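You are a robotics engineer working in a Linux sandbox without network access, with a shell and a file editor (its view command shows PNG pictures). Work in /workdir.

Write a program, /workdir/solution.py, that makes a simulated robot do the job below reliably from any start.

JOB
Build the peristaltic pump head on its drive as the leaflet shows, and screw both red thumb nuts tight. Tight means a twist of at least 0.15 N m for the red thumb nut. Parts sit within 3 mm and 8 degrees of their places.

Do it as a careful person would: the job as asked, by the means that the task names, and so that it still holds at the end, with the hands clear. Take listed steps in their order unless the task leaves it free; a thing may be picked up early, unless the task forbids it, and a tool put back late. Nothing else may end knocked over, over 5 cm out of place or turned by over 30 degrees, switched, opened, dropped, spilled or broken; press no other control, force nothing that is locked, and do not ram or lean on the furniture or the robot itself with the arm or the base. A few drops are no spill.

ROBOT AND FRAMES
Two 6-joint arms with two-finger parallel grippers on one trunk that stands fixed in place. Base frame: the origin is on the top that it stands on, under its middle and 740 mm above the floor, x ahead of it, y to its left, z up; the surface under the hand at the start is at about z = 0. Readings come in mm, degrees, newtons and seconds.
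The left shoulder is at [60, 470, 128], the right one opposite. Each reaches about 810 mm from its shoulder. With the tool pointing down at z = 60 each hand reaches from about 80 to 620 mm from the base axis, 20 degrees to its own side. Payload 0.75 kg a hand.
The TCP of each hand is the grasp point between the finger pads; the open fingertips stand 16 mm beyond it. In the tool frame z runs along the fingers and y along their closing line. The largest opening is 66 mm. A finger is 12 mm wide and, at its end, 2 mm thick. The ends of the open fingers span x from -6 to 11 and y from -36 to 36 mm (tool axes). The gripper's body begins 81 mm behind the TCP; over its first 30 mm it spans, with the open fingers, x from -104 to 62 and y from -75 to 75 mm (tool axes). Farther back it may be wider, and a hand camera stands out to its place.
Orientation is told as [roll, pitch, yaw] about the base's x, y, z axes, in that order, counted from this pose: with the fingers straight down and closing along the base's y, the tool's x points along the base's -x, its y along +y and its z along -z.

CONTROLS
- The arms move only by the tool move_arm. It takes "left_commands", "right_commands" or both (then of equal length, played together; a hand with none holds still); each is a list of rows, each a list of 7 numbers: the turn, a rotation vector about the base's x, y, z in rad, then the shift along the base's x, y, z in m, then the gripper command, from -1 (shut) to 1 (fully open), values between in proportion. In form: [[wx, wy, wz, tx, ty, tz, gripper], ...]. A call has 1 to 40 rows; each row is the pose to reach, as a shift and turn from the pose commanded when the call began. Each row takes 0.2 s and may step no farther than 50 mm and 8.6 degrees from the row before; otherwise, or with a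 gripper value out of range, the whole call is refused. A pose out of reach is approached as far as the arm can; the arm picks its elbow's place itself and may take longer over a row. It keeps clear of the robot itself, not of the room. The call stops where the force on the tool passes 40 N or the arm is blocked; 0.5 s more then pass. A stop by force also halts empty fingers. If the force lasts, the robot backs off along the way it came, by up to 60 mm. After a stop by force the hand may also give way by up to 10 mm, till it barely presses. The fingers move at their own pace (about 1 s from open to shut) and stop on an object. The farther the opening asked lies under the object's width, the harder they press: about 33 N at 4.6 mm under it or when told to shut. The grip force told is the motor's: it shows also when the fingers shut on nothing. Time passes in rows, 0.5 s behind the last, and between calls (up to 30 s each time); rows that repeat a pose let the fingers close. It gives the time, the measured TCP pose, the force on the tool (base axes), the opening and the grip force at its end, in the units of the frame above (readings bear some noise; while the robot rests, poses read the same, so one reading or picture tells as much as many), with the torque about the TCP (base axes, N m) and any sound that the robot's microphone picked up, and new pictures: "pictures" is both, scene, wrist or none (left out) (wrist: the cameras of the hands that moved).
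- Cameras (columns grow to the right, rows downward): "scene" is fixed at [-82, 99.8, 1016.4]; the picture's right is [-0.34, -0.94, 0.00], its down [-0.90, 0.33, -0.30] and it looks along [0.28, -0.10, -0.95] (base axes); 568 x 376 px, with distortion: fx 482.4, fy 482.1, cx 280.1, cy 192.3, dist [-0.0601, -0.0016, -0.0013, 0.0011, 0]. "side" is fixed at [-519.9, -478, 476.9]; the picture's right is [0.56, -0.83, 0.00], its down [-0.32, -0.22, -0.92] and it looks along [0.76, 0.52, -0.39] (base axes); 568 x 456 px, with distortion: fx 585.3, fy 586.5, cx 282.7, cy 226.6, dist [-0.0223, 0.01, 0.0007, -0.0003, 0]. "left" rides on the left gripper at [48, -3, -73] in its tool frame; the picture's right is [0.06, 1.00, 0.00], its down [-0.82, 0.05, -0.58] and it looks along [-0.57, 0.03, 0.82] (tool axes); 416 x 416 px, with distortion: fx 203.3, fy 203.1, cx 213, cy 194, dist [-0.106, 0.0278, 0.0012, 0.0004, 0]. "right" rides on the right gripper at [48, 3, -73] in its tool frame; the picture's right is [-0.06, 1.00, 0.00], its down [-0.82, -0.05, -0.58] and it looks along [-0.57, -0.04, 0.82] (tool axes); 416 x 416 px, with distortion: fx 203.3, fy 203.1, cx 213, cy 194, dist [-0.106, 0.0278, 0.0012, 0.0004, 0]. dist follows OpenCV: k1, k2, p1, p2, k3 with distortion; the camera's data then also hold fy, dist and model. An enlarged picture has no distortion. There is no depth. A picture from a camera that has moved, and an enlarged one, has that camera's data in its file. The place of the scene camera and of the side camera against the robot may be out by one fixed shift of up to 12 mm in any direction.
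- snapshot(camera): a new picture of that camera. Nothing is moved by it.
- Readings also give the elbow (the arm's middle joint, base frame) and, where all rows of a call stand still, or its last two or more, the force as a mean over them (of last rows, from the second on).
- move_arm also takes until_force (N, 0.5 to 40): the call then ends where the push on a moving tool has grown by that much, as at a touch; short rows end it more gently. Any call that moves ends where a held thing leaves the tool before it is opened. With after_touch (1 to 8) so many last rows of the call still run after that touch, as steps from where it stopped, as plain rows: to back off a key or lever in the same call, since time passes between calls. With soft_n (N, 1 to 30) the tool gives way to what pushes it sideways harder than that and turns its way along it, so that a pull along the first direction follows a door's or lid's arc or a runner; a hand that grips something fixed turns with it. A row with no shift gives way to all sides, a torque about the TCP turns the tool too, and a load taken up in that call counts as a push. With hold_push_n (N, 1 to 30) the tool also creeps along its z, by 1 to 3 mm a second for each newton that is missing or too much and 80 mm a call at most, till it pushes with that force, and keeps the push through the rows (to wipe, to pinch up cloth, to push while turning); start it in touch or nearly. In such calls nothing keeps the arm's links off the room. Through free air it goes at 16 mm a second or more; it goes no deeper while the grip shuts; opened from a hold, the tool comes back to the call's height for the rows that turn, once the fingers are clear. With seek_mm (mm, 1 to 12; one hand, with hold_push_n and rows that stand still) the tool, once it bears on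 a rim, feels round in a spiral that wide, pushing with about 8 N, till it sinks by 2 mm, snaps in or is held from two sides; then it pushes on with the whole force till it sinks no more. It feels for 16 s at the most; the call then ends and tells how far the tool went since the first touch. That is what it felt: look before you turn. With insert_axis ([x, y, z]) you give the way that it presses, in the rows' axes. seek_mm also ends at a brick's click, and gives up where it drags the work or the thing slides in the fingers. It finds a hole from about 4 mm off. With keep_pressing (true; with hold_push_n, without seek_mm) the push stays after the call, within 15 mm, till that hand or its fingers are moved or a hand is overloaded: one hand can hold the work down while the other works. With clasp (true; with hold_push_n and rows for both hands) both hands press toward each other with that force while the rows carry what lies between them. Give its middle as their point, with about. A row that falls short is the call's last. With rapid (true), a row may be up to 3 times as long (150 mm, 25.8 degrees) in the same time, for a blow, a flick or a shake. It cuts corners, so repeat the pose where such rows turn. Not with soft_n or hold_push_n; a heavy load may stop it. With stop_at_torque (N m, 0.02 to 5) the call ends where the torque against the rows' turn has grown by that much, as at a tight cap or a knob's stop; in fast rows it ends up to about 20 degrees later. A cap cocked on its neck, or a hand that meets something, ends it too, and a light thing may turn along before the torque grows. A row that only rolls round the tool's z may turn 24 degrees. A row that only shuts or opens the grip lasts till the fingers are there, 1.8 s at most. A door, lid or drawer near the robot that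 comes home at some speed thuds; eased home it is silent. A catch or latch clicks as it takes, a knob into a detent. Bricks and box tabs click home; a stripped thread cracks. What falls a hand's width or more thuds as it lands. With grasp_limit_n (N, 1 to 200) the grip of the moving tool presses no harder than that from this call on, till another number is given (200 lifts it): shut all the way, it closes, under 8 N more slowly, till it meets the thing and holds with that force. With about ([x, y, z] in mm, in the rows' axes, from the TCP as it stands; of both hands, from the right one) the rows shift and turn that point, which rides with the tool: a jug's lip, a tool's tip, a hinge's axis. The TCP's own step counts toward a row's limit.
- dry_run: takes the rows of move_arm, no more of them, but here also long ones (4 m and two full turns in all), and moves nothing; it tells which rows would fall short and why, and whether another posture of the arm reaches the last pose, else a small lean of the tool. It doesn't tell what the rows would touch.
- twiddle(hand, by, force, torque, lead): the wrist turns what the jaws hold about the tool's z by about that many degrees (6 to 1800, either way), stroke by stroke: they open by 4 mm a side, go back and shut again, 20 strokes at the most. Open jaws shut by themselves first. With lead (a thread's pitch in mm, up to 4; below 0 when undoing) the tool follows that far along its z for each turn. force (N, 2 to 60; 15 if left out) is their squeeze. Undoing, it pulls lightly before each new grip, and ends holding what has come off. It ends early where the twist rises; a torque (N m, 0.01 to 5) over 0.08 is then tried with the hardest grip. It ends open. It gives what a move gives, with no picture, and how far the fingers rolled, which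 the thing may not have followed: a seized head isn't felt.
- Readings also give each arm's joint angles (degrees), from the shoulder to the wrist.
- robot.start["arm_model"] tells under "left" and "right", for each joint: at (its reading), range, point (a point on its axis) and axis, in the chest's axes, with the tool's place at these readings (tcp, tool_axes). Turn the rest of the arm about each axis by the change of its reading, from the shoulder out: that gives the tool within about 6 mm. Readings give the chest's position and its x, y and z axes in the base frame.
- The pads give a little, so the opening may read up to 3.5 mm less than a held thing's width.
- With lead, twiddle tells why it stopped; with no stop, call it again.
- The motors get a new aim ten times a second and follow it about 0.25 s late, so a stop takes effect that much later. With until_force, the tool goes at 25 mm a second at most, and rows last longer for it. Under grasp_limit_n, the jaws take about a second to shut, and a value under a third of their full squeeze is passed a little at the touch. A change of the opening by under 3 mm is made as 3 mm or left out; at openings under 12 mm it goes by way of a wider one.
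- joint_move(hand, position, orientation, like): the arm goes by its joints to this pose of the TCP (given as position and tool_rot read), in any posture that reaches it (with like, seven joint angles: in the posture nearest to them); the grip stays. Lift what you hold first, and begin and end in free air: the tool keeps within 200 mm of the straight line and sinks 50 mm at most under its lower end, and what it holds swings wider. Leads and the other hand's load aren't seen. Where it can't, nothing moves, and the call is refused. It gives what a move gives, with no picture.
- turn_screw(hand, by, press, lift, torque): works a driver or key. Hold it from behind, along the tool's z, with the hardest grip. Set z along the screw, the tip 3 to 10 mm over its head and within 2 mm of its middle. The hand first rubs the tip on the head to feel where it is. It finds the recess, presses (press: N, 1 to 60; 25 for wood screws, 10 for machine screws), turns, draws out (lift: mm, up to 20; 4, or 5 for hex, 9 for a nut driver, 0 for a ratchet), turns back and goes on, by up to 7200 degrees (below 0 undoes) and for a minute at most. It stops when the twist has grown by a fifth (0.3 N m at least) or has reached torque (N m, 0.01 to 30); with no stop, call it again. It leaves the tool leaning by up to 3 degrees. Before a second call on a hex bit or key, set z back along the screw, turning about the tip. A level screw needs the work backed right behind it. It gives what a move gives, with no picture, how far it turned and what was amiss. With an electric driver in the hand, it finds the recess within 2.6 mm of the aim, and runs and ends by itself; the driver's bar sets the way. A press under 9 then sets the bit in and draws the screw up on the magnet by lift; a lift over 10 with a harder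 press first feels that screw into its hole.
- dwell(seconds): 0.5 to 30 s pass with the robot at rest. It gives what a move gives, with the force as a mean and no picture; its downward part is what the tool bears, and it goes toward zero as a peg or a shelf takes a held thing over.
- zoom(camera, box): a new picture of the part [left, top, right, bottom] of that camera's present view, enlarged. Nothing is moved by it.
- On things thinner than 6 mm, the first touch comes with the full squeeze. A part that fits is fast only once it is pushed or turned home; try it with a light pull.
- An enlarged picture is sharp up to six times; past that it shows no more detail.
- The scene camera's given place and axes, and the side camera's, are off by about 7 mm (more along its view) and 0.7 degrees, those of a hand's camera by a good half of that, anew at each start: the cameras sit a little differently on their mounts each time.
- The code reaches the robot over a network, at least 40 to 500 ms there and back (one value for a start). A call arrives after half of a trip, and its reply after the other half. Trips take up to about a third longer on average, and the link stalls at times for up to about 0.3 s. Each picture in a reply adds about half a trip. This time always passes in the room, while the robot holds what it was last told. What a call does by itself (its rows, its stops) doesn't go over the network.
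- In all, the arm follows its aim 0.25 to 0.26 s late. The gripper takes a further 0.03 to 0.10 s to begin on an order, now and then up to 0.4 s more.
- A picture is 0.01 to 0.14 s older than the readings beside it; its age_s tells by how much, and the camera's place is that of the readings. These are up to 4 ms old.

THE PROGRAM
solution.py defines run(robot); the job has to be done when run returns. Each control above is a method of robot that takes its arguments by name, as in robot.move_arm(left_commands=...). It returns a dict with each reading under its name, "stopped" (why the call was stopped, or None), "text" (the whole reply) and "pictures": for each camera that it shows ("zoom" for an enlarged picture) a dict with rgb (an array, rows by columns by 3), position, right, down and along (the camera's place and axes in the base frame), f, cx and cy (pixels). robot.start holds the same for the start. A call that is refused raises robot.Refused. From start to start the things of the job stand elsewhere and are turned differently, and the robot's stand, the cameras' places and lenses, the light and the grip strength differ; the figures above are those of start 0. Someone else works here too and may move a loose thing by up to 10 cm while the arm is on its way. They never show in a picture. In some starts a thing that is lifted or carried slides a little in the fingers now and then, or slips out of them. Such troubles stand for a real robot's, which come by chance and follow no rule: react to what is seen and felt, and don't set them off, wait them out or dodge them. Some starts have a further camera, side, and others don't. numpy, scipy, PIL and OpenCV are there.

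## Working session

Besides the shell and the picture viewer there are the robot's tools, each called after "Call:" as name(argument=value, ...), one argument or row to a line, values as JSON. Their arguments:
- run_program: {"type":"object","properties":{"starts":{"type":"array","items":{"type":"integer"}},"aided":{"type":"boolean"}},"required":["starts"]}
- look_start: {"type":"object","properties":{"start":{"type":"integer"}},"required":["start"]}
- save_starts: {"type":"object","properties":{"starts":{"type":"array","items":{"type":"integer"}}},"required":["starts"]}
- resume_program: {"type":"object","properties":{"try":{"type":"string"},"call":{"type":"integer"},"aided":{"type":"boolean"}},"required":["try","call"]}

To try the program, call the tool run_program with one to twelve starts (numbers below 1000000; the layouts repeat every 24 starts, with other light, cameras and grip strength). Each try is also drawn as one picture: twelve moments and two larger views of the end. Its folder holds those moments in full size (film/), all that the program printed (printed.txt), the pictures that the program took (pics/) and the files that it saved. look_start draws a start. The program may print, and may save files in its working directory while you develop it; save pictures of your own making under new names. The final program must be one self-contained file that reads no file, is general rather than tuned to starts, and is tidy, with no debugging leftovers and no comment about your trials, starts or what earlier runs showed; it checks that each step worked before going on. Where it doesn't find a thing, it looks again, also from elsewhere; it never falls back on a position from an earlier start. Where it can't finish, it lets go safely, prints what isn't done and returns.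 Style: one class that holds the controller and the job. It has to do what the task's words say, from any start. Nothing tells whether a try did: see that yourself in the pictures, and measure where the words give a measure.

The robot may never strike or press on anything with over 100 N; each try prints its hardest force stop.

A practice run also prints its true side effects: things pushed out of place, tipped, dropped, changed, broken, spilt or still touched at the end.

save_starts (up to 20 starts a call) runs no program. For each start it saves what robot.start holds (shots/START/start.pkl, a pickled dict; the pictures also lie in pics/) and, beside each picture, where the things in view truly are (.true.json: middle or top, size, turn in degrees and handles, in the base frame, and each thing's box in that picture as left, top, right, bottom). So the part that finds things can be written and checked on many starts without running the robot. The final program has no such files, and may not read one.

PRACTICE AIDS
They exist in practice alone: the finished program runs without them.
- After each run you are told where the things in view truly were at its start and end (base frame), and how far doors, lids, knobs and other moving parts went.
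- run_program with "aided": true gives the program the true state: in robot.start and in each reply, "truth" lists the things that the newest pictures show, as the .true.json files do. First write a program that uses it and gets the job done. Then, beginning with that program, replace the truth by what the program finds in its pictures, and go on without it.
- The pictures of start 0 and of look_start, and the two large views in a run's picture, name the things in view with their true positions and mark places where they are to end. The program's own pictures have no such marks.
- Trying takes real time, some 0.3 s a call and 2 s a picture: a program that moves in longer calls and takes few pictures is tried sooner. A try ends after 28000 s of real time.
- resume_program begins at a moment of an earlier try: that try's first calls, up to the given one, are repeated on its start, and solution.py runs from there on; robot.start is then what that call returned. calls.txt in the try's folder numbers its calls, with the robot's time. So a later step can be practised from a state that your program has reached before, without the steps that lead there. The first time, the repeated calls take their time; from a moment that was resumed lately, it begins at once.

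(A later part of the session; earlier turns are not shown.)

```bash
cd /workdir && cat src/0_head.py src/c_arms.py src/d_finding.py
```

```text
"""Builds the peristaltic pump head on its drive and tightens both thumb nuts."""

from functools import lru_cache
from itertools import chain
from types import SimpleNamespace

import cv2
import numpy as np
from scipy.ndimage import gaussian_filter1d
from scipy.optimize import least_squares
from scipy.spatial.transform import Rotation

UP = np.array([0.0, 0.0, 1.0])




# ---------------------------------------------------------------- the arms

FINGERTIP, PAD, FULL_OPENING = 16.0, 3.9, 66.0       # tool z of the tips, tool x of their middle
DOWN = np.diag([-1.0, 1.0, -1.0])
# How far an arm may differ from its readings: six joints, its foot's shift and its foot's tilt.
ARM_SPREAD = np.concatenate([np.radians([1.5, 0.7, 0.7, 3.5, 2.5, 3.0]), [6.0, 4.0, 1.5], np.radians([0.35, 0.35])])


def new_arm(name, start):
    model = start["arm_model"][name]
    chest = frame(np.array(start["chest axes"], float).T, start["chest position"])
    moving = [i for i, (low, high) in enumerate(model["range"]) if high > low]
    points = carry(chest, np.array(model["point"])[moving])
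    tool = chest @ frame(Rotation.from_matrix(np.array(model["tool_axes"]).T).as_matrix(), model["tcp"])
    shoulder, elbow, wrist = points[1], points[2], points[4]
    arm = SimpleNamespace(
        name=name, side=np.sign(shoulder[1]), moving=moving, rest=np.radians(model["at"])[moving], points=points,
        axes=unit(np.array(model["axis"])[moving] @ chest[:3, :3].T), tool=tool, shoulder=shoulder,
        upper=np.linalg.norm(elbow - shoulder), fore=np.linalg.norm(wrist - elbow),
        hand=np.linalg.norm(tool[:3, 3] - wrist), errors=np.zeros(len(ARM_SPREAD)), asked=FULL_OPENING, load=None,
        guard=new_thing("guard", frame(None, shoulder * [1, 1, 0])))
    take_readings(arm, start)
    arm.handed = np.sign(arm.axes[5] @ tool[:3, 2])
    arm.lead = np.minimum(*give(arm, arm.joints))
    arm.mount = inverse(arm.read) @ view_of(start["pictures"][name]).pose
    arm.lens = view_of(start["pictures"][name])
    return arm


def take_readings(arm, reply):
    rot = Rotation.from_euler("xyz", reply[arm.name + "_tool_rot"], degrees=True).as_matrix() @ DOWN
    arm.read = frame(rot, reply[arm.name + "_position"])
    arm.joints = solve(arm, arm.read, np.radians(reply[arm.name + "_joint angles"])[arm.moving])
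    arm.opening = reply[arm.name + "_gripper_width"]
    arm.force = np.array(reply[arm.name + "_ft_force"], float)
    arm.twist = reply[arm.name + "_moment"][2]


def forward(arm, joints):
    """The tool's pose at these joint angles, and how it moves with each of them."""
    chain, points, axes = np.eye(4), [], []
    for point, axis, angle in zip(arm.points, arm.axes, joints - arm.rest):
        points.append(chain[:3, :3] @ point + chain[:3, 3])
        axes.append(chain[:3, :3] @ axis)
        rot = turn(axis * angle)
        chain = chain @ frame(rot, point - rot @ point)
    pose = chain @ arm.tool
    return pose, np.vstack([np.cross(axes, pose[:3, 3] - np.array(points)).T, np.transpose(axes)])


def solve(arm, pose, joints):
    """The joint angles near the given ones that put the tool at a pose."""
    lengths = np.array([1, 1, 1, 200, 200, 200.0])
    for _ in range(12):
        now, slope = forward(arm, joints)
        miss, slope = gap(now, pose) * lengths, slope * lengths[:, None]
        if np.abs(miss).max() < 0.01:
            break
        joints = joints + np.clip(np.linalg.solve(slope.T @ slope + 25 * np.eye(6), slope.T @ miss), -0.3, 0.3)
    return joints


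def roll_of(arm):
    """The wrist's roll in degrees, which grows as the hand turns clockwise."""
    return arm.handed * np.degrees(arm.joints[5])


def rolled(arm, joints, degrees):
    return np.append(joints[:5], arm.handed * np.radians(degrees))


def foot_error(arm, errors):
    rot = turn([errors[9], errors[10], 0.0])
    return frame(rot, arm.shoulder - rot @ arm.shoulder + errors[6:9])


def true_pose(arm, joints=None, errors=None):
    """Where the tool really is at these joint readings."""
    joints = arm.joints if joints is None else joints
    errors = arm.errors if errors is None else errors
    return foot_error(arm, errors) @ forward(arm, joints + errors[:6])[0]


def joints_along(arm, poses):
    """What the joints will read along a path of true poses."""
    joints, stations = arm.joints + arm.errors[:6], []
    for pose in poses:
        joints = solve(arm, inverse(foot_error(arm, arm.errors)) @ pose, joints)
        stations.append(joints - arm.errors[:6])
    return stations


def give(arm, joints):
    """How far each joint sags past its aim, and how far the aim has to run ahead before the joint follows."""
    reach = np.hypot(*(carry(forward(arm, joints)[0], [0, 0, -arm.hand]) - arm.shoulder)[:2])
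    return np.radians([[0.0, 0.00316 * reach - 0.15, 0.37, 0.0, 0.0, 0.0], [0.13, 0.26 + 0.00192 * reach, 0.35, 0.1, 0.16, 0.19]])


def commands(arm, stations):
    """The commanded poses that take the joints through stations, from the present one on; the last aim; and
    where friction will let the joints come to rest."""
    lead, last, resting = arm.lead, arm.joints, arm.joints
    before = last + lead - give(arm, last)[0]
    poses = [forward(arm, before)[0]]
    for joints in stations:
        (sag, play), moves = give(arm, joints), np.abs(joints - last) > 1e-7
        lead, last = np.where(moves, np.clip(lead + 8 * (joints - last), -play, play), lead), joints
        aim, resting = last + lead - sag, np.clip(resting, last + lead - play, last + lead + play)
        shift, spin = np.split(gap(poses[-1], forward(arm, aim)[0]), 2)
        steps = [np.linalg.norm(shift) / 44, np.linalg.norm(spin) / 0.135] if moves[:5].any() else []
        count = 1 + int(max([*steps, abs(aim - before)[5] / (0.135 if steps else 0.4)]))
        poses += [forward(arm, between)[0] for between in np.linspace(before, aim, count + 1)[1:]]
        before = aim
    return poses, last + lead, resting


def rows_of(poses, opening):
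    """The rows that lead from the first of some commanded poses through the others."""
    grip, rows, last = float(np.clip(2 * opening / FULL_OPENING - 1, -1, 1)), [], np.zeros(3)
    for pose in poses[1:]:
        shift, spin = np.split(gap(poses[0], pose), 2)
        last = min(spin, spin - 2 * np.pi * unit(spin), key=lambda way: np.linalg.norm(way - last))
        rows.append([*last.tolist(), *(shift / 1000).tolist(), grip])
    return rows


def trimmed(arm, miss, point):
    """Joint readings that take up a small miss at a point of the tool, sparing the joints that stick most."""
    pose, slope = forward(arm, arm.joints + arm.errors[:6])
    slope[:3] += np.cross(slope[3:].T, pose[:3, :3] @ point).T
    weights = 1 / np.array([0.25, 0.25, 1.0, 0.01, 0.01, 0.007])
    slope, stiffness = slope * weights[:, None], np.diag(np.radians([2, 0.5, 1, 2, 2, 2]) ** -2.0)
    return arm.joints + np.linalg.solve(slope.T @ slope + stiffness, slope.T @ (miss * weights))


def posture(arm, pose):
    """How the arm stands, elbow up, with its tool at a pose (mm and degrees)."""
    shoulder = arm.shoulder + arm.errors[6:9]
    wrist = pose[:3, 3] - arm.hand * pose[:3, 2]
    reach = wrist - shoulder
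    span, heading = np.linalg.norm(reach), np.arctan2(reach[1], reach[0])
    across = np.array([-np.sin(heading), np.cos(heading), 0.0])
    raised = np.arccos(np.clip((arm.upper ** 2 + span ** 2 - arm.fore ** 2) / (2 * arm.upper * span), -1, 1))
    elbow = shoulder + turn(-raised * across) @ reach * arm.upper / span
    forearm = unit(wrist - elbow)
    hinge = unit(cross(forearm, pose[:3, 2]))
    return SimpleNamespace(
        shoulder=shoulder, elbow=elbow, wrist=wrist, span=span, heading=np.degrees(heading),
        bend=np.degrees(np.arccos(np.clip(forearm @ pose[:3, 2], -1, 1))),
        twist=np.degrees(np.arccos(np.clip(hinge @ across, -1, 1))),
        roll=np.degrees(np.arctan2(hinge @ pose[:3, 0], hinge @ pose[:3, 1])))


def strain(arm, pose):
    """How awkward a pose is for an arm: 0 is easy, and infinite is out of its reach."""
    stand = posture(arm, pose)
    spare = arm.upper + arm.fore - stand.span
    if spare < 12 or stand.span < 130 or not 15 < stand.bend < 119 or stand.twist > 75 or abs(stand.roll) > 158:
        return np.inf
    return (max(0.0, 45 - spare) / 12) ** 2 + (max(0.0, abs(stand.roll) - 100) / 40) ** 2 + (stand.twist / 45) ** 2


def tool_pose(position, yaw, swing=(0.0, 0.0, 0.0)):
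    return frame(turn(swing) @ about_z(yaw) @ DOWN, position)


def heading_of(tool):
    return yaw_of(tool[:3, :3] @ DOWN)


def glide(arm, start, goal, pace=30.0):
    """Poses along a straight line; the hand turns whichever way its wrist allows."""
    ends = []
    for pose in (start, goal):
        swing, stand = swing_between(-UP, pose[:3, 2]), posture(arm, pose)
        yaw = yaw_of(turn(-swing) @ pose[:3, :3] @ DOWN)
        heading = wrap(stand.heading + 90 * arm.side) - 90 * arm.side
        ends.append(np.concatenate([pose[:3, 3], swing, [heading - stand.roll + wrap(yaw - heading + stand.roll)]]))
    change = ends[1] - ends[0]
    count = max(np.linalg.norm(change[:3]) / pace, (np.degrees(np.linalg.norm(change[3:6])) + abs(change[6])) / 7)
    count = max(1, int(np.ceil(count)))
    return [tool_pose(at[:3], at[6], at[3:6]) for at in (ends[0] + change * (i + 1) / count for i in range(count))]


def finger_shape(opening):
    """The outline of the two fingers as the hand's camera sees it, in the tool's frame."""
    shape, sight = new_shape(), np.array([-4.0, 0.0, 9.0])
    for side in (1, -1):
        near, far, root, outer, flank = ((x, side * (opening / 2 + y), z) for x, y, z in (
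            (8.8, -0.05, 16), (-1.0, -0.15, 15.8), (-21.2, 5.55, -40), (8.8, 1.75, 16), (11.6, 7.85, 2)))
        for start, end, out, pitch in ((near, far, (0, -side, 0), 1.0), (far, root, (0, -side, 0), 2.0),
                                       (outer, flank, (1, 0, 0), 1.0)):
            step = unit(np.subtract(end, start))
            add_line(shape, start + step, end - step, out + sight, out - sight, DARK, pitch=pitch)
    return shape


def finger_solids(opening, side):
    """One finger, from its root to its tip, in the tool's frame."""
    levels = [(-75, -24, 24, 5, 28), (-50, -29, 30, 5, 28), (-37, -22, 22, 4, 26), (-14, -12, 15, 1, 15),
              (4, -6, 11.3, 0, 7), (FINGERTIP, -3, 9, 0, 2)]
    sizes = [(x0, x1, *sorted((side * (opening / 2 + y0), side * (opening / 2 + y1)))) for _, x0, x1, y0, y1 in levels]
    return [solid("box", levels[i][0], levels[i + 1][0], sizes[i], sizes[i + 1]) for i in range(len(levels) - 1)]


HAND_BODY = skin([solid("box", -96, -75, (-20, 20, -76, 76)), solid("box", -102, -96, (-36, 32, -76, 76)),
                  solid("box", -86, -75, (42, 63, -10, 10), (52, 55, -10, 10)), solid("box", -96, -95, (48, 52, -10, 10)),
                  solid("box", -121, -99, (-116, -39, -22, 22), (-105, -98, -22, 22)),
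                  solid("box", -141, -121, (-80, -39, -22, 22), (-116, -39, -22, 22)),
                  solid("cone", -215, -135, (0, 0, 42))], 11.0)


@lru_cache(maxsize=None)
def hand_shape(opening):
    """The fingers as screens, and the hand's skin with the room that each of its points needs."""
    fingers = [finger_solids(opening, side) for side in (1, -1)]
    points = np.vstack([skin(finger[3:], 3.5) for finger in fingers] + [skin(finger[:3], 10.0) for finger in fingers]
                       + [HAND_BODY])
    return SimpleNamespace(fingers=[body(*finger) for finger in fingers], skin=points,
                           room=np.interp(-points[:, 2], [-5, 20, 80], [0.0, 1.0, 5.0]))


def camera_mount(arm, view):
    """The camera's pose on the hand, from where a picture shows the fingers; None if they aren't made out."""
    shape = finger_shape(view.opening)
    view = SimpleNamespace(**{**vars(view), "pose": arm.mount, "screens": []})
    points, _, out, _, _ = outline(shape, arm.mount[:3, 3])
    points, out = points[points[:, 2] > -5], out[points[:, 2] > -5]
    shifts = np.stack(np.meshgrid(*[np.arange(-12.0, 13)] * 3), axis=-1).reshape(-1, 1, 3)
    light = np.log(cv2.GaussianBlur(view.rgb.mean(2), (0, 0), 1.5) + 15)
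    beside, within = (sampled(light, project(view, points + step * unit(out) + shifts)) for step in (1.5, -1.5))
    guess = frame(None, shifts[np.minimum(beside - within, 0.6).mean(1).argmax(), 0])
    fit = fit_shape(shape, guess, view, (2.0, 1.0, 0.6), (8, 8, 8, 0.6, 0.6, 0.6))
    return inverse(fit.pose) @ arm.mount if fit.share > 0.7 and fit.count > 50 else None


def calibrate(arms, sightings):
    """Set the arms' errors so that all sightings of the drive agree, and give the drive's pose."""
    def unpacked(values):
        errors = {arm.name: part * ARM_SPREAD for arm, part in zip(arms, values[3:].reshape(len(arms), -1))}
        return frame(about_z(values[2]), (values[0], values[1], 0.0)), errors

    def residuals(values):
        drive, errors = unpacked(values)
        return np.concatenate([values[3:]] + [
            gap(drive, true_pose(seen.arm, seen.joints, errors[seen.arm.name]) @ seen.in_tool) / seen.spread
            for seen in sightings])

    last = true_pose(sightings[-1].arm, sightings[-1].joints) @ sightings[-1].in_tool
    start = np.concatenate([last[:2, 3], [yaw_of(last)]] + [arm.errors / ARM_SPREAD for arm in arms])
    drive, errors = unpacked(least_squares(residuals, start, loss="soft_l1", f_scale=2.0).x)
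    for arm in arms:
        arm.errors = errors[arm.name]
    return drive


def sighting(view, fit):
    spread = np.hypot(fit.error, [0.4, 0.4, 0.4, 0.25, 0.25, 0.25])
    return SimpleNamespace(arm=view.arm, joints=view.joints, in_tool=inverse(view.tool) @ fit.pose,
                           spread=np.concatenate([spread[:3], np.radians(spread[3:])]))


def placed(view):
    """A hand camera's view, put where the arm's calibration says it was taken."""
    view.tool = true_pose(view.arm, view.joints)
    view.pose = view.tool @ view.arm.mount
    view.screens = [(finger, view.tool, 0.6) for finger in hand_shape(round(view.opening)).fingers]
    return view
# ---------------------------------------------------------------- finding things

CELL = 4.0
GROUND = np.stack(np.meshgrid(np.arange(-440, 680, CELL), np.arange(-640, 640, CELL), indexing="ij"), axis=-1)
COLOUR = {"rotor": "blue", "plate": "blue", "roller": "light", "nut": "red"}
# The patch that a thing of each colour makes: its height, and its least and greatest size (square mm).
PATCHES = {"blue": (14, 600, 6000), "light": (10, 130, 600), "red": (8, 90, 650), "brass": (3, 50, 900)}
# How a part may lie if it isn't upright: its tilt, and the step in which the tilt's direction is tried (degrees).
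LIES = {"rotor": ((25, 60), (105, 45), (180, 360)), "plate": ((20, 60),), "roller": ((90, 30),),
        "nut": ((90, 30), (180, 360))}
SURE, LIKELY = 0.72, 0.5          # shares of an outline that must show in the pictures
AROUND = np.array([(0, 0, 0), (1, 0, 0), (-1, 0, 0), (0, 1, 0), (0, -1, 0)])


def chroma(view):
    """Red against green, blue against green, and brightness, as logarithms."""
    red, green, blue = cv2.split(np.log(cv2.GaussianBlur(view.rgb, (0, 0), 0.8) + 6))
    return np.dstack([red - green, blue - green, green])


def table_colour(view):
    values = chroma(view).reshape(-1, 3)
    values = values[(values[:, 2] > 4.2) & (np.abs(values[:, 1]) < 0.25)]
    return np.median(values[values[:, 0] < np.percentile(values[:, 0], 10) + 0.08], axis=0)


def colours(view):
    """Masks of the colours that tell the things from the table and from each other."""
    if view.masks is None:
        red, blue, light = cv2.split(chroma(view) - view.arm.table.astype(np.float32))
        table = (red < 0.11) & (np.abs(blue) < 0.13) & (light > -1.0)
        if table.mean() > 0.03:
            light -= np.median(light[table])
        view.masks = {"table": table & (light > -0.7), "blue": (blue - 0.5 * red > 0.38) & (light > -1.3),
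                      "red": (red > 0.55) & (blue > -0.35), "brass": (blue < -0.36) & (red > 0.25),
                      "light": (red >= 0.11) & (red < 0.45) & (np.abs(blue) < 0.25) & (light > -0.45),
                      "dark": (light < -0.65) & (blue < 0.3) & (red < 0.55)}
    return view.masks


def blobs(view, colour, floor=0.0):
    """The middles of those patches of a colour that have the size of a thing, the most steeply seen first."""
    level, least, most = np.add(PATCHES[colour], (floor, 0, 0))
    mask = cv2.morphologyEx(colours(view)[colour].astype(np.uint8), cv2.MORPH_CLOSE, np.ones((3, 3)))
    _, _, stats, centres = cv2.connectedComponentsWithStats(mask)
    found = []
    for area, centre in zip(stats[1:, cv2.CC_STAT_AREA], centres[1:]):
        way, right, down = rays(view, centre + [(0, 0), (1, 0), (0, 1)])
        size = area * np.linalg.norm(cross(right - way, down - way)) * ((view.pose[2, 3] - level) / way[2]) ** 2
        if area >= 12 and way[2] < -0.6 and least < size < most:
            found.append((way[2], tuple(centre)))
    return [centre for _, centre in sorted(found)]


def chart(views, colour, level, screens):
    """A map of a level plane: 1 where the views show this colour, -1 where another, 0 where none sees it."""
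    points = np.dstack([GROUND, np.full(GROUND.shape[:2], level)])
    votes, weights = 0.0, 1e-3
    for view in views:
        clear = np.ones(view.rgb.shape[:2], np.float32)
        for shape, pose, _ in [*screens, *view.screens]:
            corners = carry(pose, shape.skin)
            corners = corners[(corners - view.pose[:3, 3]) @ view.pose[:3, 2] > 5]
            if len(corners):
                cv2.fillConvexPoly(clear, cv2.convexHull(project(view, corners).astype(np.int32)), 0)
        pixels = project(view, points)
        weight = sampled(clear, pixels) * np.maximum(unit(view.pose[:3, 3] - points)[..., 2] - 0.45, 0) ** 2
        votes = votes + weight * sampled(2 * colours(view)[colour].astype(np.float32) - 1, pixels)
        weights = weights + weight
    return (votes / weights).astype(np.float32)


def best_match(ground, stencil, radius):
    """The pose at which a map agrees best with a stencil (weights as a function of x and y), and how well."""
    steps = np.arange(-(radius // CELL), radius // CELL + 1) * CELL
    cells = np.stack(np.meshgrid(steps, steps, [0.0], indexing="ij"), axis=-1)[:, :, 0]
    best = (-1.0, None)
    for yaw in range(0, 360, 3):
        weights = stencil(cells @ about_z(yaw)).astype(np.float32)
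        scores = cv2.filter2D(ground, -1, weights / np.abs(weights).sum(), borderType=cv2.BORDER_CONSTANT)
        cell = np.unravel_index(scores.argmax(), scores.shape)
        if scores[cell] > best[0]:
            best = (float(scores[cell]), frame(about_z(yaw), (*GROUND[cell], 0.0)))
    return best


def leaflet_stencil(points):
    """Bare table before the leaflet's front edge and beside its corners, and none behind the edge."""
    aside, behind = np.abs(points[..., 0]) - 210, points[..., 1] + 96
    return ((aside < 0) * ((-24 < behind) & (behind < 0)) - 1.0 * ((aside < 0) & (0 < behind) & (behind < 24))
            + 4.0 * ((4 < aside) & (aside < 40) & (-8 < behind) & (behind < 20)))


def cassette_stencil(points):
    outside = distance(SHAPES["cassette"].solids, points + [0, 0, 25])
    return 1.5 * (outside < -0.5) - 1.0 * ((9 < outside) & (outside < 16))


def rest_stencil(points):
    outside = distance(SHAPES["rest"].solids, points + [0, 0, 1])
    return 1.0 * ((5 < outside) & (outside < 16)) - 0.8 * (outside < -0.5)


def merit(fit):
    """By how many the edge samples that show outnumber those that don't."""
    return fit.count * (2 - 1 / fit.share) if fit.count else -np.inf


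def filled(view, kind, pose, colour=None):
    """The share of a thing's silhouette that has its own colour, or the one given."""
    shape, inside = SHAPES[kind].rough or SHAPES[kind], np.zeros(view.rgb.shape[:2], np.uint8)
    cv2.fillConvexPoly(inside, cv2.convexHull(np.round(project(view, carry(pose, shape.skin))).astype(np.int32)), 1)
    inside = cv2.erode(inside, np.ones((3, 3))) > 0
    masks = colours(view)
    return masks[colour or COLOUR[kind]][inside].sum() / (inside.sum() - 0.7 * masks["dark"][inside].sum() + 1)


def best_fit(kind, guesses, view, reach, spread, screens=()):
    """The best of the fits from several guesses; a disc's pins or holes are tried all round."""
    shape, distinct = SHAPES[kind], []
    fits = [fit_shape(shape, guess, view, (reach, (reach + 2.6) / 2, 2.6), spread, screens) for guess in guesses]
    for fit in sorted(fits, key=merit, reverse=True):
        if len(distinct) < 3 and all(np.linalg.norm(gap(fit.pose, other.pose)[3:]) > 0.15 for other in distinct):
            distinct.append(fit)
    if kind in ("rotor", "plate"):
        spun = [fit_shape(shape, fit.pose @ frame(about_z(yaw)), view, (1.6,), spread, screens)
                for fit in distinct for yaw in range(-45, 45, 6)]
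        distinct = sorted(spun, key=merit)[-3:]
    return max((fit_shape(shape, fit.pose, view, (2.0, 1.0, 0.6), spread, screens) for fit in distinct), key=merit)


def fit_near(shape, guess, view, reaches, spread, screens=()):
    """A fit that is tried again from all round the guess unless it is a good one."""
    fit = fit_shape(shape, guess, view, reaches, spread, screens)
    if fit.share > 0.64:
        return fit
    return max((fit_shape(shape, frame(None, shift) @ guess, view, ladder, spread, screens)
                for shift in 0.6 * reaches[0] * AROUND for ladder in (reaches, reaches[1:])), key=merit)


def fit_held(part, view):
    """A held part's pose in the tool's frame; it may have slid or tipped between the pads."""
    kind = "held roller" if part.kind == "roller" else part.kind
    fit = fit_shape(SHAPES[kind], part.in_tool, view, (4, 2, 1, 0.6), (3, 0.5, 2, 1, 3, 3))
    if fit.share > 0.8:
        return fit
    pads = frame(None, (0, 0, 10))
    guesses = [pads @ frame(turn([0, tip, 0]), (x, 0, z)) @ inverse(pads) @ part.in_tool
               for x, z in ((0, 0), (0, 4), (4, 0), (-4, 0)) for tip in (0.0, 0.08, -0.08, 0.22, -0.22)]
    other = best_fit(kind, guesses, view, 3.0, (4, 0.5, 4, 1, 6, 4))
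    return other if merit(other) > merit(fit) + 15 else fit


def fit_drive(kind, view, pixel, height):
    """The drive's pose, given the pixel of a point on its shaft."""
    x, y, _ = on_level(view, [pixel], height)[0]
    guesses = [frame(about_z(yaw), (x, y, 0.0)) for yaw in range(0, 360, 15)]
    return best_fit(kind, guesses, view, 12.0, (5, 5, 12, 4, 4, 10))


def recognise(view, kinds, pixel, screens):
    """The part of one of some kinds that a picture shows at a pixel, however it lies; None if there is none."""
    def resting(kind, rot):
        shape = SHAPES[kind]
        height = ((shape.middle - shape.skin) @ rot[2]).max() + (12 if kind == "plate" else 0)
        return frame(rot, on_level(view, [pixel], height)[0] - rot @ shape.middle)

    best = None
    for askew in (False, True):
        for kind in kinds:
            rots = [turn(np.radians(tilt) * about_z(heading)[0]) for tilt, step in LIES[kind]
                    for heading in range(0, 360, step)] if askew else [np.eye(3)]
            guesses = [pose for pose in (resting(kind, rot) for rot in rots) if filled(view, kind, pose) > 0.45]
            if guesses:
                spread = (6, 6, 10 if kind == "plate" else 4, *((10, 10) if askew else (1.5, 1.5)), 10)
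                fit = best_fit(kind, guesses, view, SHAPES[kind].radius / 5 + 2, spread, screens)
                fit.kind, fit.merit = kind, merit(fit) * (0.8 if askew else 1.0)
                if fit.share > LIKELY and fit.count >= 40 and filled(view, kind, fit.pose) > 0.6 \
                        and (not best or fit.merit > best.merit):
                    best = fit
        if best and best.share > (SURE if len(kinds) == 1 else 0.92):
            break
    return best
```

```bash
cd /workdir && cat feas.py q6.py lay.py lib.py devtail.py ed.py hi.sh tr.sh nuts.sh
```

```text
from lib import *
from lay import layout
KIND={'rotor':'rotor','rotor plate':'plate','roller':'roller','red thumb nut':'nut','tube cassette':'cassette'}
def world(s):
    L=[]
    for k in (s,s+24):
        for t in layout(k):
            if not any(u['name']==t['name'] and np.hypot(*np.subtract(u['centre'],t['centre'])[:2])<8 for u in L): L.append(t)
    things=[new_thing('mast',np.eye(4),6)]
    for t in L:
        R=about_z(t['yaw']); c=np.array([*t['centre'][:2],0.]); n=t['name']
        if 'drive' in n: drive=new_thing('drive',frame(R,c-R@[0,14,0])); things.append(drive)
        elif 'leafl' in n: things.append(new_thing('leaflet',frame(R,c),10))
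        elif 'rest' in n: things.append(new_thing('rest',frame(R,c),1.5))
        elif n=='tube cassette': things.append(new_thing('cassette',frame(R,c-R@[0,13,0]),1.5,True))
        elif n in KIND: things.append(new_thing(KIND[n],frame(R,c+UP*18*(n=='rotor plate')),1.5,True))
    return things,drive
def put(arm,pose): arm.joints=joints_along(arm,glide(arm,true_pose(arm),pose))[-1]
def builder(s):
    st=pickle.load(open('shots/0/start.pkl','rb')); B=PumpBuilder(SimpleNamespace(start=st))
    things,B.drive=world(s); B.things=things+B.feet; B.mast=things[0]; B.mast.doubt=1.5
    P=np.dstack([GROUND,np.full(GROUND.shape[:2],3.)])
    B.table=np.where((GROUND[...,0]>-115)&(GROUND[...,0]<540)&(np.abs(GROUND[...,1])<600)&(np.min([distance(t.shape.solids,carry(inverse(t.pose),P)) for t in B.things],axis=0)>3),1.,-1.).astype(np.float32)
    return B
park=lambda a:tool_pose([200,360*a.side,300],-45*a.side)
def carry_out(B,part,seats):
    tag=''
    for k in range(5):
        way=B.way_for(part,seats)
        if not way and part.kind=='roller' and tilt_of(part.pose)>45: part.pose=likewise(part,upended(part.shape,part.pose)); way=B.way_for(part,seats)
        if not way: B.things=B.others(part); return tag+'NOGRIP%s'%part.pose[:2,3].round(),None
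        a=way.arm; tool=part.pose@way.grip.tool; put(a,park(a))
        r1=route(a,backed_off(tool,STANDOFF),66,B.things); B.things=B.others(part)
        put(a,raised(tool,30)); part.in_tool=inverse(way.grip.tool); a.load=part
        c,pose,place=best_put(a,part,part.in_tool,way.grip.opening,seats,B.things)
        direct=c<14 and (part.kind!='nut' or way.grip.square)
        if not direct:
            pose=next((p for p in (best_put(a,part,part.in_tool,way.grip.opening,pl,B.things)[1] for pl in chain(B.stages(part,seats),[B.anywhere(part)])) if p is not None),None)
            if pose is None: a.load=None; return tag+'NOPUT',None
        r2=route(a,raised(pose,50)@inverse(part.in_tool),20,B.things); a.load=None
        tag+='%s%d/%.0f%s'%(a.name[0],way.grip.lean,way.cost,'' if r1 and r2 else 'NOROUTE%d%d'%(bool(r1),bool(r2)))
        part.pose,part.doubt=likewise(part,pose),0; B.things.append(part)
        if direct: part.loose=False; return tag,place
        tag+='>(%.0f,%.0f)'%tuple(pose[:2,3])
    return tag+'LOOP',None
if __name__=='__main__':
  for s in map(int,sys.argv[1:]):
    B=builder(s); out=[]
    seats={k:[B.drive.pose@frame(None,np.add(o,(0,0,COLLAR*(k in('roller','plate'))))) for o in v] for k,v in SEATS.items()}
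    for kind in ORDER:
        parts=B.loose(kind)
        if not parts: out.append(kind[:3]+':hid'); continue
        t0=time.time(); tag,place=carry_out(B,parts[0],seats[kind])
        if place is None: place=seats[kind][0]
        seats[kind]=[x for x in seats[kind] if x is not place]
        out.append('%s:%s%s'%(kind[:3],tag,'[%.0fs]'%(time.time()-t0) if time.time()-t0>20 else ''))
    print(s,*out,flush=True)
from feas import *
rng=np.random.default_rng(int(sys.argv[1]))
for k in range(5):
    s=int(rng.integers(24)); B=builder(s); kind,tilt=[('roller',90),('nut',90),('nut',180)][k%3]
    B.things=[t for t in B.things if not(t.loose and t.kind in('rotor','roller'))]
    while 1:
        spot=np.array([rng.uniform(60,330),rng.uniform(-280,280),0])
        if min(distance(t.shape.solids,carry(inverse(t.pose),spot+3*UP)) for t in B.things)>25: break
    p=new_thing(kind,lying_at(SHAPES[kind],about_z(rng.uniform(0,360))@turn([0,-np.radians(tilt),0]),spot),0,True); B.things.append(p)
    seats=[B.drive.pose@frame(None,np.add(o,(0,0,COLLAR*(kind=='roller')))) for o in SEATS[kind]]
    t0=time.time(); print(s,kind,tilt,spot[:2].round(),carry_out(B,p,seats[:1])[0],'%.0fs'%(time.time()-t0),flush=True)
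import json,glob,numpy as np,cv2,pickle
from mont import mont
def layout(s):
    T={}
    for f in glob.glob(f'/workdir/shots/{s}/pics/*.true.json'):
        d=json.load(open(f)); d=d if isinstance(d,list) else d.get('things',d)
        for t in d: T[(t['name'],tuple(t['centre']))]=t
    return list(T.values())
if __name__=='__main__':
    print(layout(0)[0])
    ims=[]
    for s in range(24):
        im=np.full((400,400,3),255,np.uint8); k=0.36
        f=lambda p:(int(200-p[1]*k),int(250-p[0]*k)) if s!=2 else (int(200-p[1]*k),int(180-p[0]*k))
        cv2.circle(im,f((0,0)),int(55*k),(0,0,0),1)
        cam=pickle.load(open(f'shots/{s}/start.pkl','rb'))['pictures']['scene']['position']
        cv2.line(im,f((0,0)),f(cam[:2]*300/cam[2]),(0,0,0),2)
        for sg in (1,-1): cv2.circle(im,f((60,470*sg)),int(570*k),(200,200,200),1); cv2.circle(im,f((60,470*sg)),int(100*k),(0,0,0),1)
        n={}
        for t in layout(s):
            n[t['name']]=n.get(t['name'],0)+1
            c=np.array(t['centre'][:2]); a=np.radians(t['yaw']); R=np.array([[np.cos(a),-np.sin(a)],[np.sin(a),np.cos(a)]]); z=np.array(t['size'][:2])/2
            col={'rotor':(255,0,0),'rotor plate':(255,160,0),'roller':(0,160,0),'red thumb nut':(0,0,255),'tube cassette':(0,0,0)}.get(t['name'],(128,128,128))
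            if t['name'] in('rotor','rotor plate','roller','red thumb nut'): cv2.circle(im,f(c),int(z[0]*k)+1,col,-1)
            else:
                cv2.polylines(im,[np.array([f(c+R@(z*q)) for q in ((1,1),(1,-1),(-1,-1),(-1,1))])],True,col,1,cv2.LINE_AA)
                cv2.line(im,f(c),f(c+R@[0,z[1]]),col,1)
        cv2.putText(im,f"{s} r{n.get('roller',0)} n{n.get('red thumb nut',0)} all{sum(n.values())}",(3,14),0,.5,(0,0,0)); cv2.rectangle(im,(0,0),(399,399),(0,0,0))
        ims.append(im[:320])
    mont('/tmp/m.png',ims,5)
    for s in range(24):
        print(s,[(t['centre'],t['yaw'],t['size']) for t in layout(s) if 'leaflet' in t['name']])
import glob,pickle,time,sys
for _f in sorted(glob.glob('/workdir/src/*.py')): exec(compile(open(_f).read(),_f,'exec'))
from mont import mont
np.set_printoptions(precision=2,suppress=True,linewidth=200)
def draw(view,fit,k=2,base=None):
    im=cv2.resize(view.rgb[...,::-1].astype(np.uint8),None,fx=k,fy=k,interpolation=cv2.INTER_CUBIC) if base is None else base
    for m in [fit.match] if fit.match else []:
        if m.view is not view: continue
        u=project(view,carry(fit.pose,m.points)); ms=misses(m,fit.pose)
        for p,e,w in zip(u,ms,m.weight):
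            c=(0,255,0) if abs(e)<m.slack and w>0.25 else (0,0,255)
            cv2.circle(im,(int(round((p[0]+.5)*k*4-2)),int(round((p[1]+.5)*k*4-2))),4,c,-1,cv2.LINE_AA,2)
    return im
import pickle, time, traceback, functools
class Logged:
    def __init__(s, robot):
        s._r = robot; s.start = robot.start; s.Refused = robot.Refused; s.log = [dict(call='start', r=robot.start)]; s.n = 0; s.lines = []; s.depth = 0
    def __getattr__(s, name):
        f = getattr(s._r, name)
        def g(**k):
            s.n += 1
            try: r = f(**k)
            except s.Refused as e:
                s.log.append(dict(call=name, n=s.n, k=k, refused=str(e))); s.say('REFUSED', name, str(e)[:200]); raise
            s.log.append(dict(call=name, n=s.n, k=k, r=r))
            if name not in ('move_arm', 'zoom', 'snapshot', 'dry_run'): s.say(name, k, r['text'][:0], r.get('stopped'))
            return r
        return g
    def say(s, *a): s.lines.append('%3d ' % s.n + ' ' * s.depth + ' '.join(str(x) for x in a))
    def note(s, tag, **k): s.log.append(dict(call='note', n=s.n, tag=tag, **k))
    def save(s):
        pickle.dump(s.log, open('log.pkl', 'wb')); open('trace.txt', 'w').write('\n'.join(s.lines) + '\n')
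R = None
np.set_printoptions(precision=1, suppress=True, linewidth=200)
DEG = np.array([1, 1, 1] + [57.3] * 3)
def brief(x):
    if isinstance(x, SimpleNamespace):
        if hasattr(x, 'shoulder'): return x.name[0].upper()
        if hasattr(x, 'count'): return 'fit %.2f/%d' % (x.share, x.count)
        if hasattr(x, 'kind'): return '%s%s' % (x.kind, x.pose[:3, 3])
        if hasattr(x, 'style'): return 'grip%s/%d' % (x.style, x.yaw)
        return '.'
    if isinstance(x, np.ndarray): return str(x[:3, 3]) if x.shape == (4, 4) else str(x) if x.size < 7 else '.'
    if isinstance(x, float): return '%.1f' % x
    if isinstance(x, (list, tuple)): return '[%s]' % ' '.join(brief(y) for y in x) if len(x) < 4 else '[%d]' % len(x)
    if isinstance(x, dict): return '.'
    return str(x)
def traced(name, f):
    @functools.wraps(f)
    def g(self, *a, **k):
        R.say('>' + name, *[brief(x) for x in a]); R.depth += 1
        try: r = f(self, *a, **k)
        finally: R.depth -= 1
        if r is not None: R.say('<' + name, brief(r))
        return r
    return g
def instrument():
    global fit_shape, best_fit, calibrate, fit_near
    quiet = {'refresh', 'heard', 'others', 'screens', 'slide', 'seen_by', 'look', 'zoom', 'loose', 'move', 'steer', 'set_jaws', 'move_drive', 'roll', 'wanted', 'approach', 'note'}
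    for n, f in list(vars(PumpBuilder).items()):
        if callable(f) and n[0] != '_' and n not in quiet: setattr(PumpBuilder, n, traced(n, f))
    fp = PumpBuilder.fit_part
    def fit_part(self, kind): checkpoint(self); return fp(self, kind)
    PumpBuilder.fit_part = fit_part
    so = PumpBuilder.tighten
    def tighten(self, nut): checkpoint(self); return so(self, nut)
    PumpBuilder.tighten = tighten
    mv = PumpBuilder.steer
    def steer(self, arm, st, opening=None, hold=1, **o):
        p0 = true_pose(arm); r = mv(self, arm, st, opening, hold, **o); p = true_pose(arm)
        R.say('mv', len(st), 'went', gap(p0, p)[:3], 'off', gap(true_pose(arm, st[-1]), p) * DEG, 'F', arm.force, 'w', arm.opening, 'j%.0f M%.2f' % (roll_of(arm), arm.twist), *o.values(), (r or '')[13:70])
        return r
    PumpBuilder.steer = steer
    state = dict(inside=0); fs, bf, cb = fit_shape, best_fit, calibrate
    def rec(kind, guess, view, r, t0, a=()):
        R.say('fit', kind, '%.2f/%d' % (r.share, r.count), 'at', r.pose[:3, 3], 'yaw %.1f tilt %.1f' % (yaw_of(r.pose), tilt_of(r.pose)), 'd', gap(guess, r.pose) * DEG, 'err', np.array2string(r.error, precision=2), '%.1fs' % (time.process_time() - t0))
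        m = r.match
        if m: R.note('fit', kind=kind, rgb=view.rgb.astype(np.uint8), px=project(view, carry(r.pose, m.points)), good=(np.abs(misses(m, r.pose)) < m.slack) & (m.weight > .25), share=r.share, pose=r.pose, guess=guess,
                     view={k: v for k, v in vars(view).items() if k in ('pose', 'focal', 'centre', 'dist', 'opening', 'tool', 'screens')}, args=a)
    def fit_shape(shape, guess, view, *a):
        t0 = time.process_time(); r = fs(shape, guess, view, *a)
        if not state['inside']: rec(([k for k, v in SHAPES.items() if v is shape] + ['fingers'])[0], guess, view, r, t0, a)
        return r
    def best_fit(kind, guesses, view, *a):
        t0 = time.process_time(); state['inside'] += 1
        try: r = bf(kind, guesses, view, *a)
        finally: state['inside'] -= 1
        rec(kind + '*', guesses[0], view, r, t0, a); return r
    fn = fit_near
    def fit_near(shape, guess, view, *a):
        t0 = time.process_time(); state['inside'] += 1
        try: r = fn(shape, guess, view, *a)
        finally: state['inside'] -= 1
        rec([k for k, v in SHAPES.items() if v is shape][0], guess, view, r, t0, a); return r
    def calibrate(arms, sightings):
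        d = cb(arms, sightings)
        R.say('cal', d[:2, 3], '%.1f' % yaw_of(d), *[gap(d, true_pose(s.arm, s.joints) @ s.in_tool) * DEG for s in sightings[-3:]]); return d
    globals().update(fit_shape=fit_shape, best_fit=best_fit, calibrate=calibrate, fit_near=fit_near)
def checkpoint(B, extra=None):
    R.say('CHECKPOINT', R.n + BASE_CALL); pickle.dump(({k: v for k, v in vars(B).items() if k != 'robot'}, extra), open('ckpt_%d.pkl' % (R.n + BASE_CALL), 'wb'))
def restore(B, path):
    global BASE_CALL
    d, extra = pickle.load(open(path, 'rb')); vars(B).update(d); BASE_CALL = int(path.split('_')[-1][:-4])
    for t in B.things + B.mounted + [a.load for a in B.arms if a.load]: t.shape = SHAPES[t.kind]; vars(t).setdefault('strikes', 0)
    return extra
BASE_CALL = 0
def run(robot):
    global R
    R = Logged(robot); instrument(); B = PumpBuilder.__new__(PumpBuilder) if 'RESUME' in globals() else PumpBuilder(R); B.robot = R
    import builtins; globals()['print'] = lambda *a: (R.say('PRINT', *a), R.lines.count('') < 6 and (R.lines.append(''), builtins.print(*[str(x)[:70] for x in a])))
    try: dev(B)
    except Exception: R.say(traceback.format_exc()); print(traceback.format_exc()[-200:])
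    finally:
        R.say('cpu %.0f' % time.process_time()); R.save()
        pickle.dump({k: v for k, v in vars(B).items() if k != 'robot'}, open('state.pkl', 'wb'))
def dev(B):
    B.work(); import builtins; builtins.print('done', B.done)
def sub(path,*pairs):
    s=open(path).read()
    for a,b in pairs:
        assert s.count(a)==1,(path,s.count(a),a[:70]); s=s.replace(a,b)
    open(path,'w').write(s)
def between(path,a,b,new):
    s=open(path).read(); assert s.count(a)==1,(a,s.count(a)); i=s.index(a); j=s.index(b,i+1) if b else len(s)
    open(path,'w').write(s[:i]+new+s[j:])
#!/bin/bash
# hi.sh RUN FROM TO : high-level trace
./tr.sh $1 $2 $3 170 | grep -E "CHECKP|PRINT|>take |>set_down|>mount|>face|>forget|>examine|fit [a-z ]*\* |>let_go|>stages|<stages|<insert|<inspect|stopp|force|left the|REFUS|>nudge|>shove" | cut -c1-${4:-120}
#!/bin/bash
# tr.sh RUN FROM TO : trace lines of calls FROM..TO, compact
awk -v a=$2 -v b=$3 '$1>=a && $1<=b' runs/$1/trace.txt | sed 's/ err \[.*//; s/  */ /g; s/\[ /[/g; s/ \]/]/g' | grep -v "^ *[0-9]* *<\(press_on\|may_go\|examine\|find\)\|>find\|>take_stock\|>check_load\|>check_base\|>may_go" | cut -c1-${4:-150}
#!/bin/bash
# nuts.sh RUN : the twists read while tightening
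awk '/>tighten/{printf "\nTIGHTEN "} />stroke/{s=1; printf "\n  %s ", $3} s&&/ mv /{for(i=1;i<=NF;i++) if($i ~ /^j-?[0-9]/) printf "%s:%s ", substr($i,2), substr($(i+1),2)} /<stroke/{s=0} /PRINT/{printf "\n  %s", $0}' runs/$1/trace.txt | sed 's/0\././g' | cut -c1-${2:-230}; echo
```

```bash
cd /workdir && cat src/b_parts.py; ls runs | tail -20; df -h /workdir | tail -1
```

```text
# ---------------------------------------------------------------- the parts (mm)

DECK = 66.0                      # height of the drive's top
COLLAR, SHAFT_TOP, STUD_TOP = DECK + 3.2, DECK + 49.7, DECK + 36.2
STUD, DOWELS = (0.0, 64.0), ((42.0, -26.0), (-42.0, -26.0))
PINS = ((21.0, 0.0), (0.0, 21.0), (-21.0, 0.0), (0.0, -21.0))
ROTOR_DISC, ROTOR_HUB, ROTOR_PIN = 6.0, 25.7, 32.0
SLAB = 6.0                       # height of the rest's slab


def disc_shape(radius, height, chamfer, tint):
    shape = new_shape()
    profile = [(0, 0), (radius - chamfer, 0), (radius, chamfer), (radius, height - chamfer),
               (radius - chamfer, height), (0, height)]
    add_turned(shape, (0, 0), profile, tint, creases=(3,))
    return finished(shape)


def rotor_shape():
    shape = disc_shape(29.0, ROTOR_DISC, 0.5, BLUE)
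    shape.rough = disc_shape(29.0, ROTOR_DISC, 0.5, BLUE)
    add_turned(shape, (0, 0), [(0, ROTOR_DISC), (10.5, ROTOR_DISC), (10.5, ROTOR_HUB), (0, ROTOR_HUB)],
               ANY, creases=(2,), bare=(1,))
    shape.walls.pop()
    for quarter, pin in enumerate(PINS):
        add_pin(shape, pin, 2.5, ROTOR_DISC, ROTOR_PIN, 1.0)
        side = about_z(90 * quarter)
        add_line(shape, side @ [5.3, -4.5, ROTOR_HUB], side @ [5.3, 4.5, ROTOR_HUB], UP, -side[:, 0], ANY, True, 1.0)
    return finished(shape)


def plate_shape():
    shape = disc_shape(29.0, 8.0, 0.47, BLUE)
    shape.rough = disc_shape(29.0, 8.0, 0.47, BLUE)
    for pin in PINS:
        add_bore(shape, pin, 2.92, 0.95, 8.0)
    add_bore(shape, (0, 0), 3.42, 0.95, 8.0)
    return finished(shape)


def roller_shape(tint):
    shape = disc_shape(8.0, 19.0, 0.6, tint)
    add_bore(shape, (0, 0), 2.73, 1.03, 19.0)
    return finished(shape)


def nut_shape():
    shape = new_shape()
    profile = [(0, 0), (7.0, 0), (7.0, 4.5), (9.9, 4.5), (9.9, 13.65), (9.55, 14.0), (0, 14.0)]
    add_turned(shape, (0, 0), profile, RED, creases=(5,), bare=(2,))
    add_bore(shape, (0, 0), 3.35, 0.4, 14.0)
    return finished(shape)


def cassette_shape():
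    shape = new_shape()
    outer, inner, height, foot = 49.0, 35.0, 26.0, -35.9
    for level, face, profile in ((height, UP, [(outer, 0), (outer, height), (0, height)]),
                                 (0.0, -UP, [(0, 0), (outer, 0), (outer, height)])):
        on_top = level > 0
        add_line(shape, (-9, 76, level), (9, 76, level), face, (0, 1, 0), DARK, on_top)
        for side, span in ((1, (0, 74)), (-1, (106, 180))):
            add_ring(shape, (0, 0), *profile, DARK, on_top, span)
            add_line(shape, (side * outer, foot, level), (side * outer, 0, level), face, (side, 0, 0), DARK, on_top)
            add_line(shape, (side * 12, 49, level), (side * 12, 72, level), face, (side, 0, 0), DARK, on_top)
            add_line(shape, (side * 48, foot, level), (side * 37, foot, level), face, (0, -1, 0), DARK, on_top)
    add_ring(shape, (0, 0), (outer, height), (inner, height), (inner, 0), ANY, True, (0, 180))
    for side, dowel in zip((1, -1), DOWELS):
        add_line(shape, (side * inner, -30, height), (side * inner, 0, height), UP, (-side, 0, 0), ANY, True)
        add_line(shape, (side * outer, foot, 1), (side * outer, foot, 25), (0, -1, 0), (side, 0, 0), DARK)
        add_bore(shape, dowel, 2.91, 1.0, height)
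        shape.solids += [solid("box", 0, height, (*sorted((side * inner, side * outer)), foot, 0)),
                         solid("box", 12, 23, (*sorted((side * 28.5, side * inner)), foot - 14, 0))]
    add_bore(shape, STUD, 3.35, 1.0, height)
    shape.solids += [solid("arc", 0, height, (inner, outer)), solid("arc", 12, 20, (28.5, inner)),
                     solid("box", 0, height, (-12, 12, 40, 76))]
    return finished(shape)


def housing_shape(profile):
    """The drive's box and collar; the profile (half width, z) runs from the bottom outward, up and back inward."""
    shape = new_shape()
    for quarter in range(4):
        out, along = about_z(90 * quarter).T[:2]
        for before, corner, after in zip(profile, profile[1:], profile[2:]):
            middle = out * (corner[0] + 6 * (quarter % 2)) + (0, 14, corner[1])
            normals = [out * step[1] - UP * step[0] for step in unit(np.diff([before, corner, after], axis=0))]
            on_deck = corner[1] == DECK
            add_line(shape, middle - 62 * along, middle + 62 * along, *normals, ANY if on_deck else GREY, on_deck, 3.0)
    add_turned(shape, (0, 0), [(0, DECK), (10.7, DECK), (10.7, COLLAR - 0.3), (10.4, COLLAR), (0, COLLAR)], BRASS)
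    return shape


def drive_shape():
    """The drive, with its origin on the table under the shaft and its y toward the stud."""
    shape = housing_shape([(0, 5), (68, 5), (70, 9), (70, 59.5), (69.2, 61.6), (66.1, 64), (66.1, DECK), (0, DECK)])
    shape.rough = finished(housing_shape([(0, 5), (69.5, 5), (69, 63), (0, 63)]))
    square, taper = DECK + 23.3, DECK + 26.2
    for quarter in range(4):
        side = about_z(90 * quarter)
        slope = side @ unit([2.9, 0, 1.8])
        add_line(shape, side @ [4.95, 4.95, COLLAR + 1], side @ [4.95, 4.95, square - 1], side[:, 0], side[:, 1], ANY, True)
        add_line(shape, side @ [4.95, -4, square], side @ [4.95, 4, square], side[:, 0], slope, ANY, True)
        add_line(shape, side @ [4.95, -4, COLLAR], side @ [4.95, 4, COLLAR], side[:, 0], UP, ANY, True)
    shape.solids += [solid("box", 9, 59.5, (-70, 70, -62, 90)), solid("box", 5, DECK, (-66, 66, -58, 86)),
                     solid("box", COLLAR, square, (-4.95, 4.95, -4.95, 4.95)),
                     solid("box", square, taper, (-3.2, 3.2, -3.2, 3.2))]
    add_pin(shape, (0, 0), 2.93, taper, SHAFT_TOP, 1.0)
    add_pin(shape, STUD, 2.93, DECK, STUD_TOP, 1.0)
    for dowel in DOWELS:
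        add_pin(shape, dowel, 2.35, DECK, DECK + 14, 0.8)
    return finished(shape)


def mast_shape():
    """The robot's own trunk."""
    shape = new_shape()
    add_turned(shape, (0, 0), [(0, 0), (49, 0), (49, 45), (0, 45)], GREY)
    shape.solids += [solid("cone", 45, 64, (0, 0, 44)), solid("cone", 64, 86, (0, 0, 32)),
                     solid("box", 86, 104, (-23, 23, -23, 23)), solid("cone", 104, 500, (0, 0, 19), (-155, 0, 24))]
    return finished(shape, 20.0)


def rest_shape():
    """The slab with two pedestals that the plate lies on."""
    shape = new_shape()
    for quarter in range(4):
        (out, along), (half, length) = about_z(90 * quarter).T[:2], ((84, 42), (42, 84))[quarter % 2]
        for level, face in ((0.0, -UP), (SLAB, UP)):
            middle = half * out + level * UP
            add_line(shape, middle - (length - 4) * along, middle + (length - 4) * along, out, face, GREY, pitch=4.0)
    shape.solids += [solid("box", 0, SLAB, (-84, 84, -42, 42))] + [solid("cone", SLAB, 18, (x, 0, 15)) for x in (44, -44)]
    return finished(shape, 20.0)


SHAPES = {
    "rotor": rotor_shape(), "plate": plate_shape(), "roller": roller_shape(LIGHT), "nut": nut_shape(),
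    "held roller": roller_shape(ANY),
    "cassette": cassette_shape(), "drive": drive_shape(), "mast": mast_shape(), "rest": rest_shape(),
    "leaflet": body(solid("box", 0, 265, (-210, 210, -96, 96), (-210, 210, 48, 96))),
    "arm foot": body(solid("cone", 0, 22, (0, 0, 110)), solid("cone", 22, 85, (0, 0, 72)),
                     solid("cone", 85, 175, (0, 0, 50))),
    "guard": body(solid("cone", 0, 88, (0, 0, 120))),       # round an arm's foot, where the robot may refuse to go
}
SHAPES["drive with plate"] = stacked(
    (SHAPES["drive"], 0.0), (SHAPES["rotor"].rough, COLLAR), (SHAPES["plate"].rough, COLLAR + ROTOR_HUB),
    (body(solid("cone", ROTOR_DISC, ROTOR_HUB, (0, 0, 28.0))), COLLAR))
SHAPES["drive with cassette"] = stacked((SHAPES["drive with plate"], 0.0), (SHAPES["cassette"], DECK))


def new_thing(kind, pose, doubt=0.0, loose=False):
    """Something in the room; doubt tells by how much (mm) it may be out of that pose."""
    return SimpleNamespace(kind=kind, shape=SHAPES[kind], pose=pose, doubt=doubt, loose=loose, barred=[], strikes=0)


def middle_of(thing):
    return carry(thing.pose, thing.shape.middle)


def upended(shape, pose):
    return pose @ frame(turn([np.pi, 0.0, 0.0]), 2 * shape.middle[2] * UP)


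def likewise(part, pose):
    """Of the poses in which a part looks the same, one with its former top on top, and level if it lies on its side."""
    if part.kind in ("roller", "plate") and pose[:3, 2] @ (part.pose[:3, 2] + UP) < 0:
        pose = upended(part.shape, pose)
    if part.kind in ("roller", "nut") and 45 < tilt_of(pose) < 135:
        pose = pose @ frame(about_z(np.degrees(np.arctan2(pose[2, 1], pose[2, 0]))))
    return pose


def lowest(shape, pose):
    return carry(pose, shape.skin)[:, 2].min()


025_start123
025_start124
025_start130
025_start143
026_start3
027_start3
028_start122
029_start146
029_start148
029_start154
030_start173
030_start176
030_start182
030_start190
031_start173
032_start193
032_start207
032_start211
032_start212
032_start215
/dev/vda        252G  7.8G   74G  10% /
```

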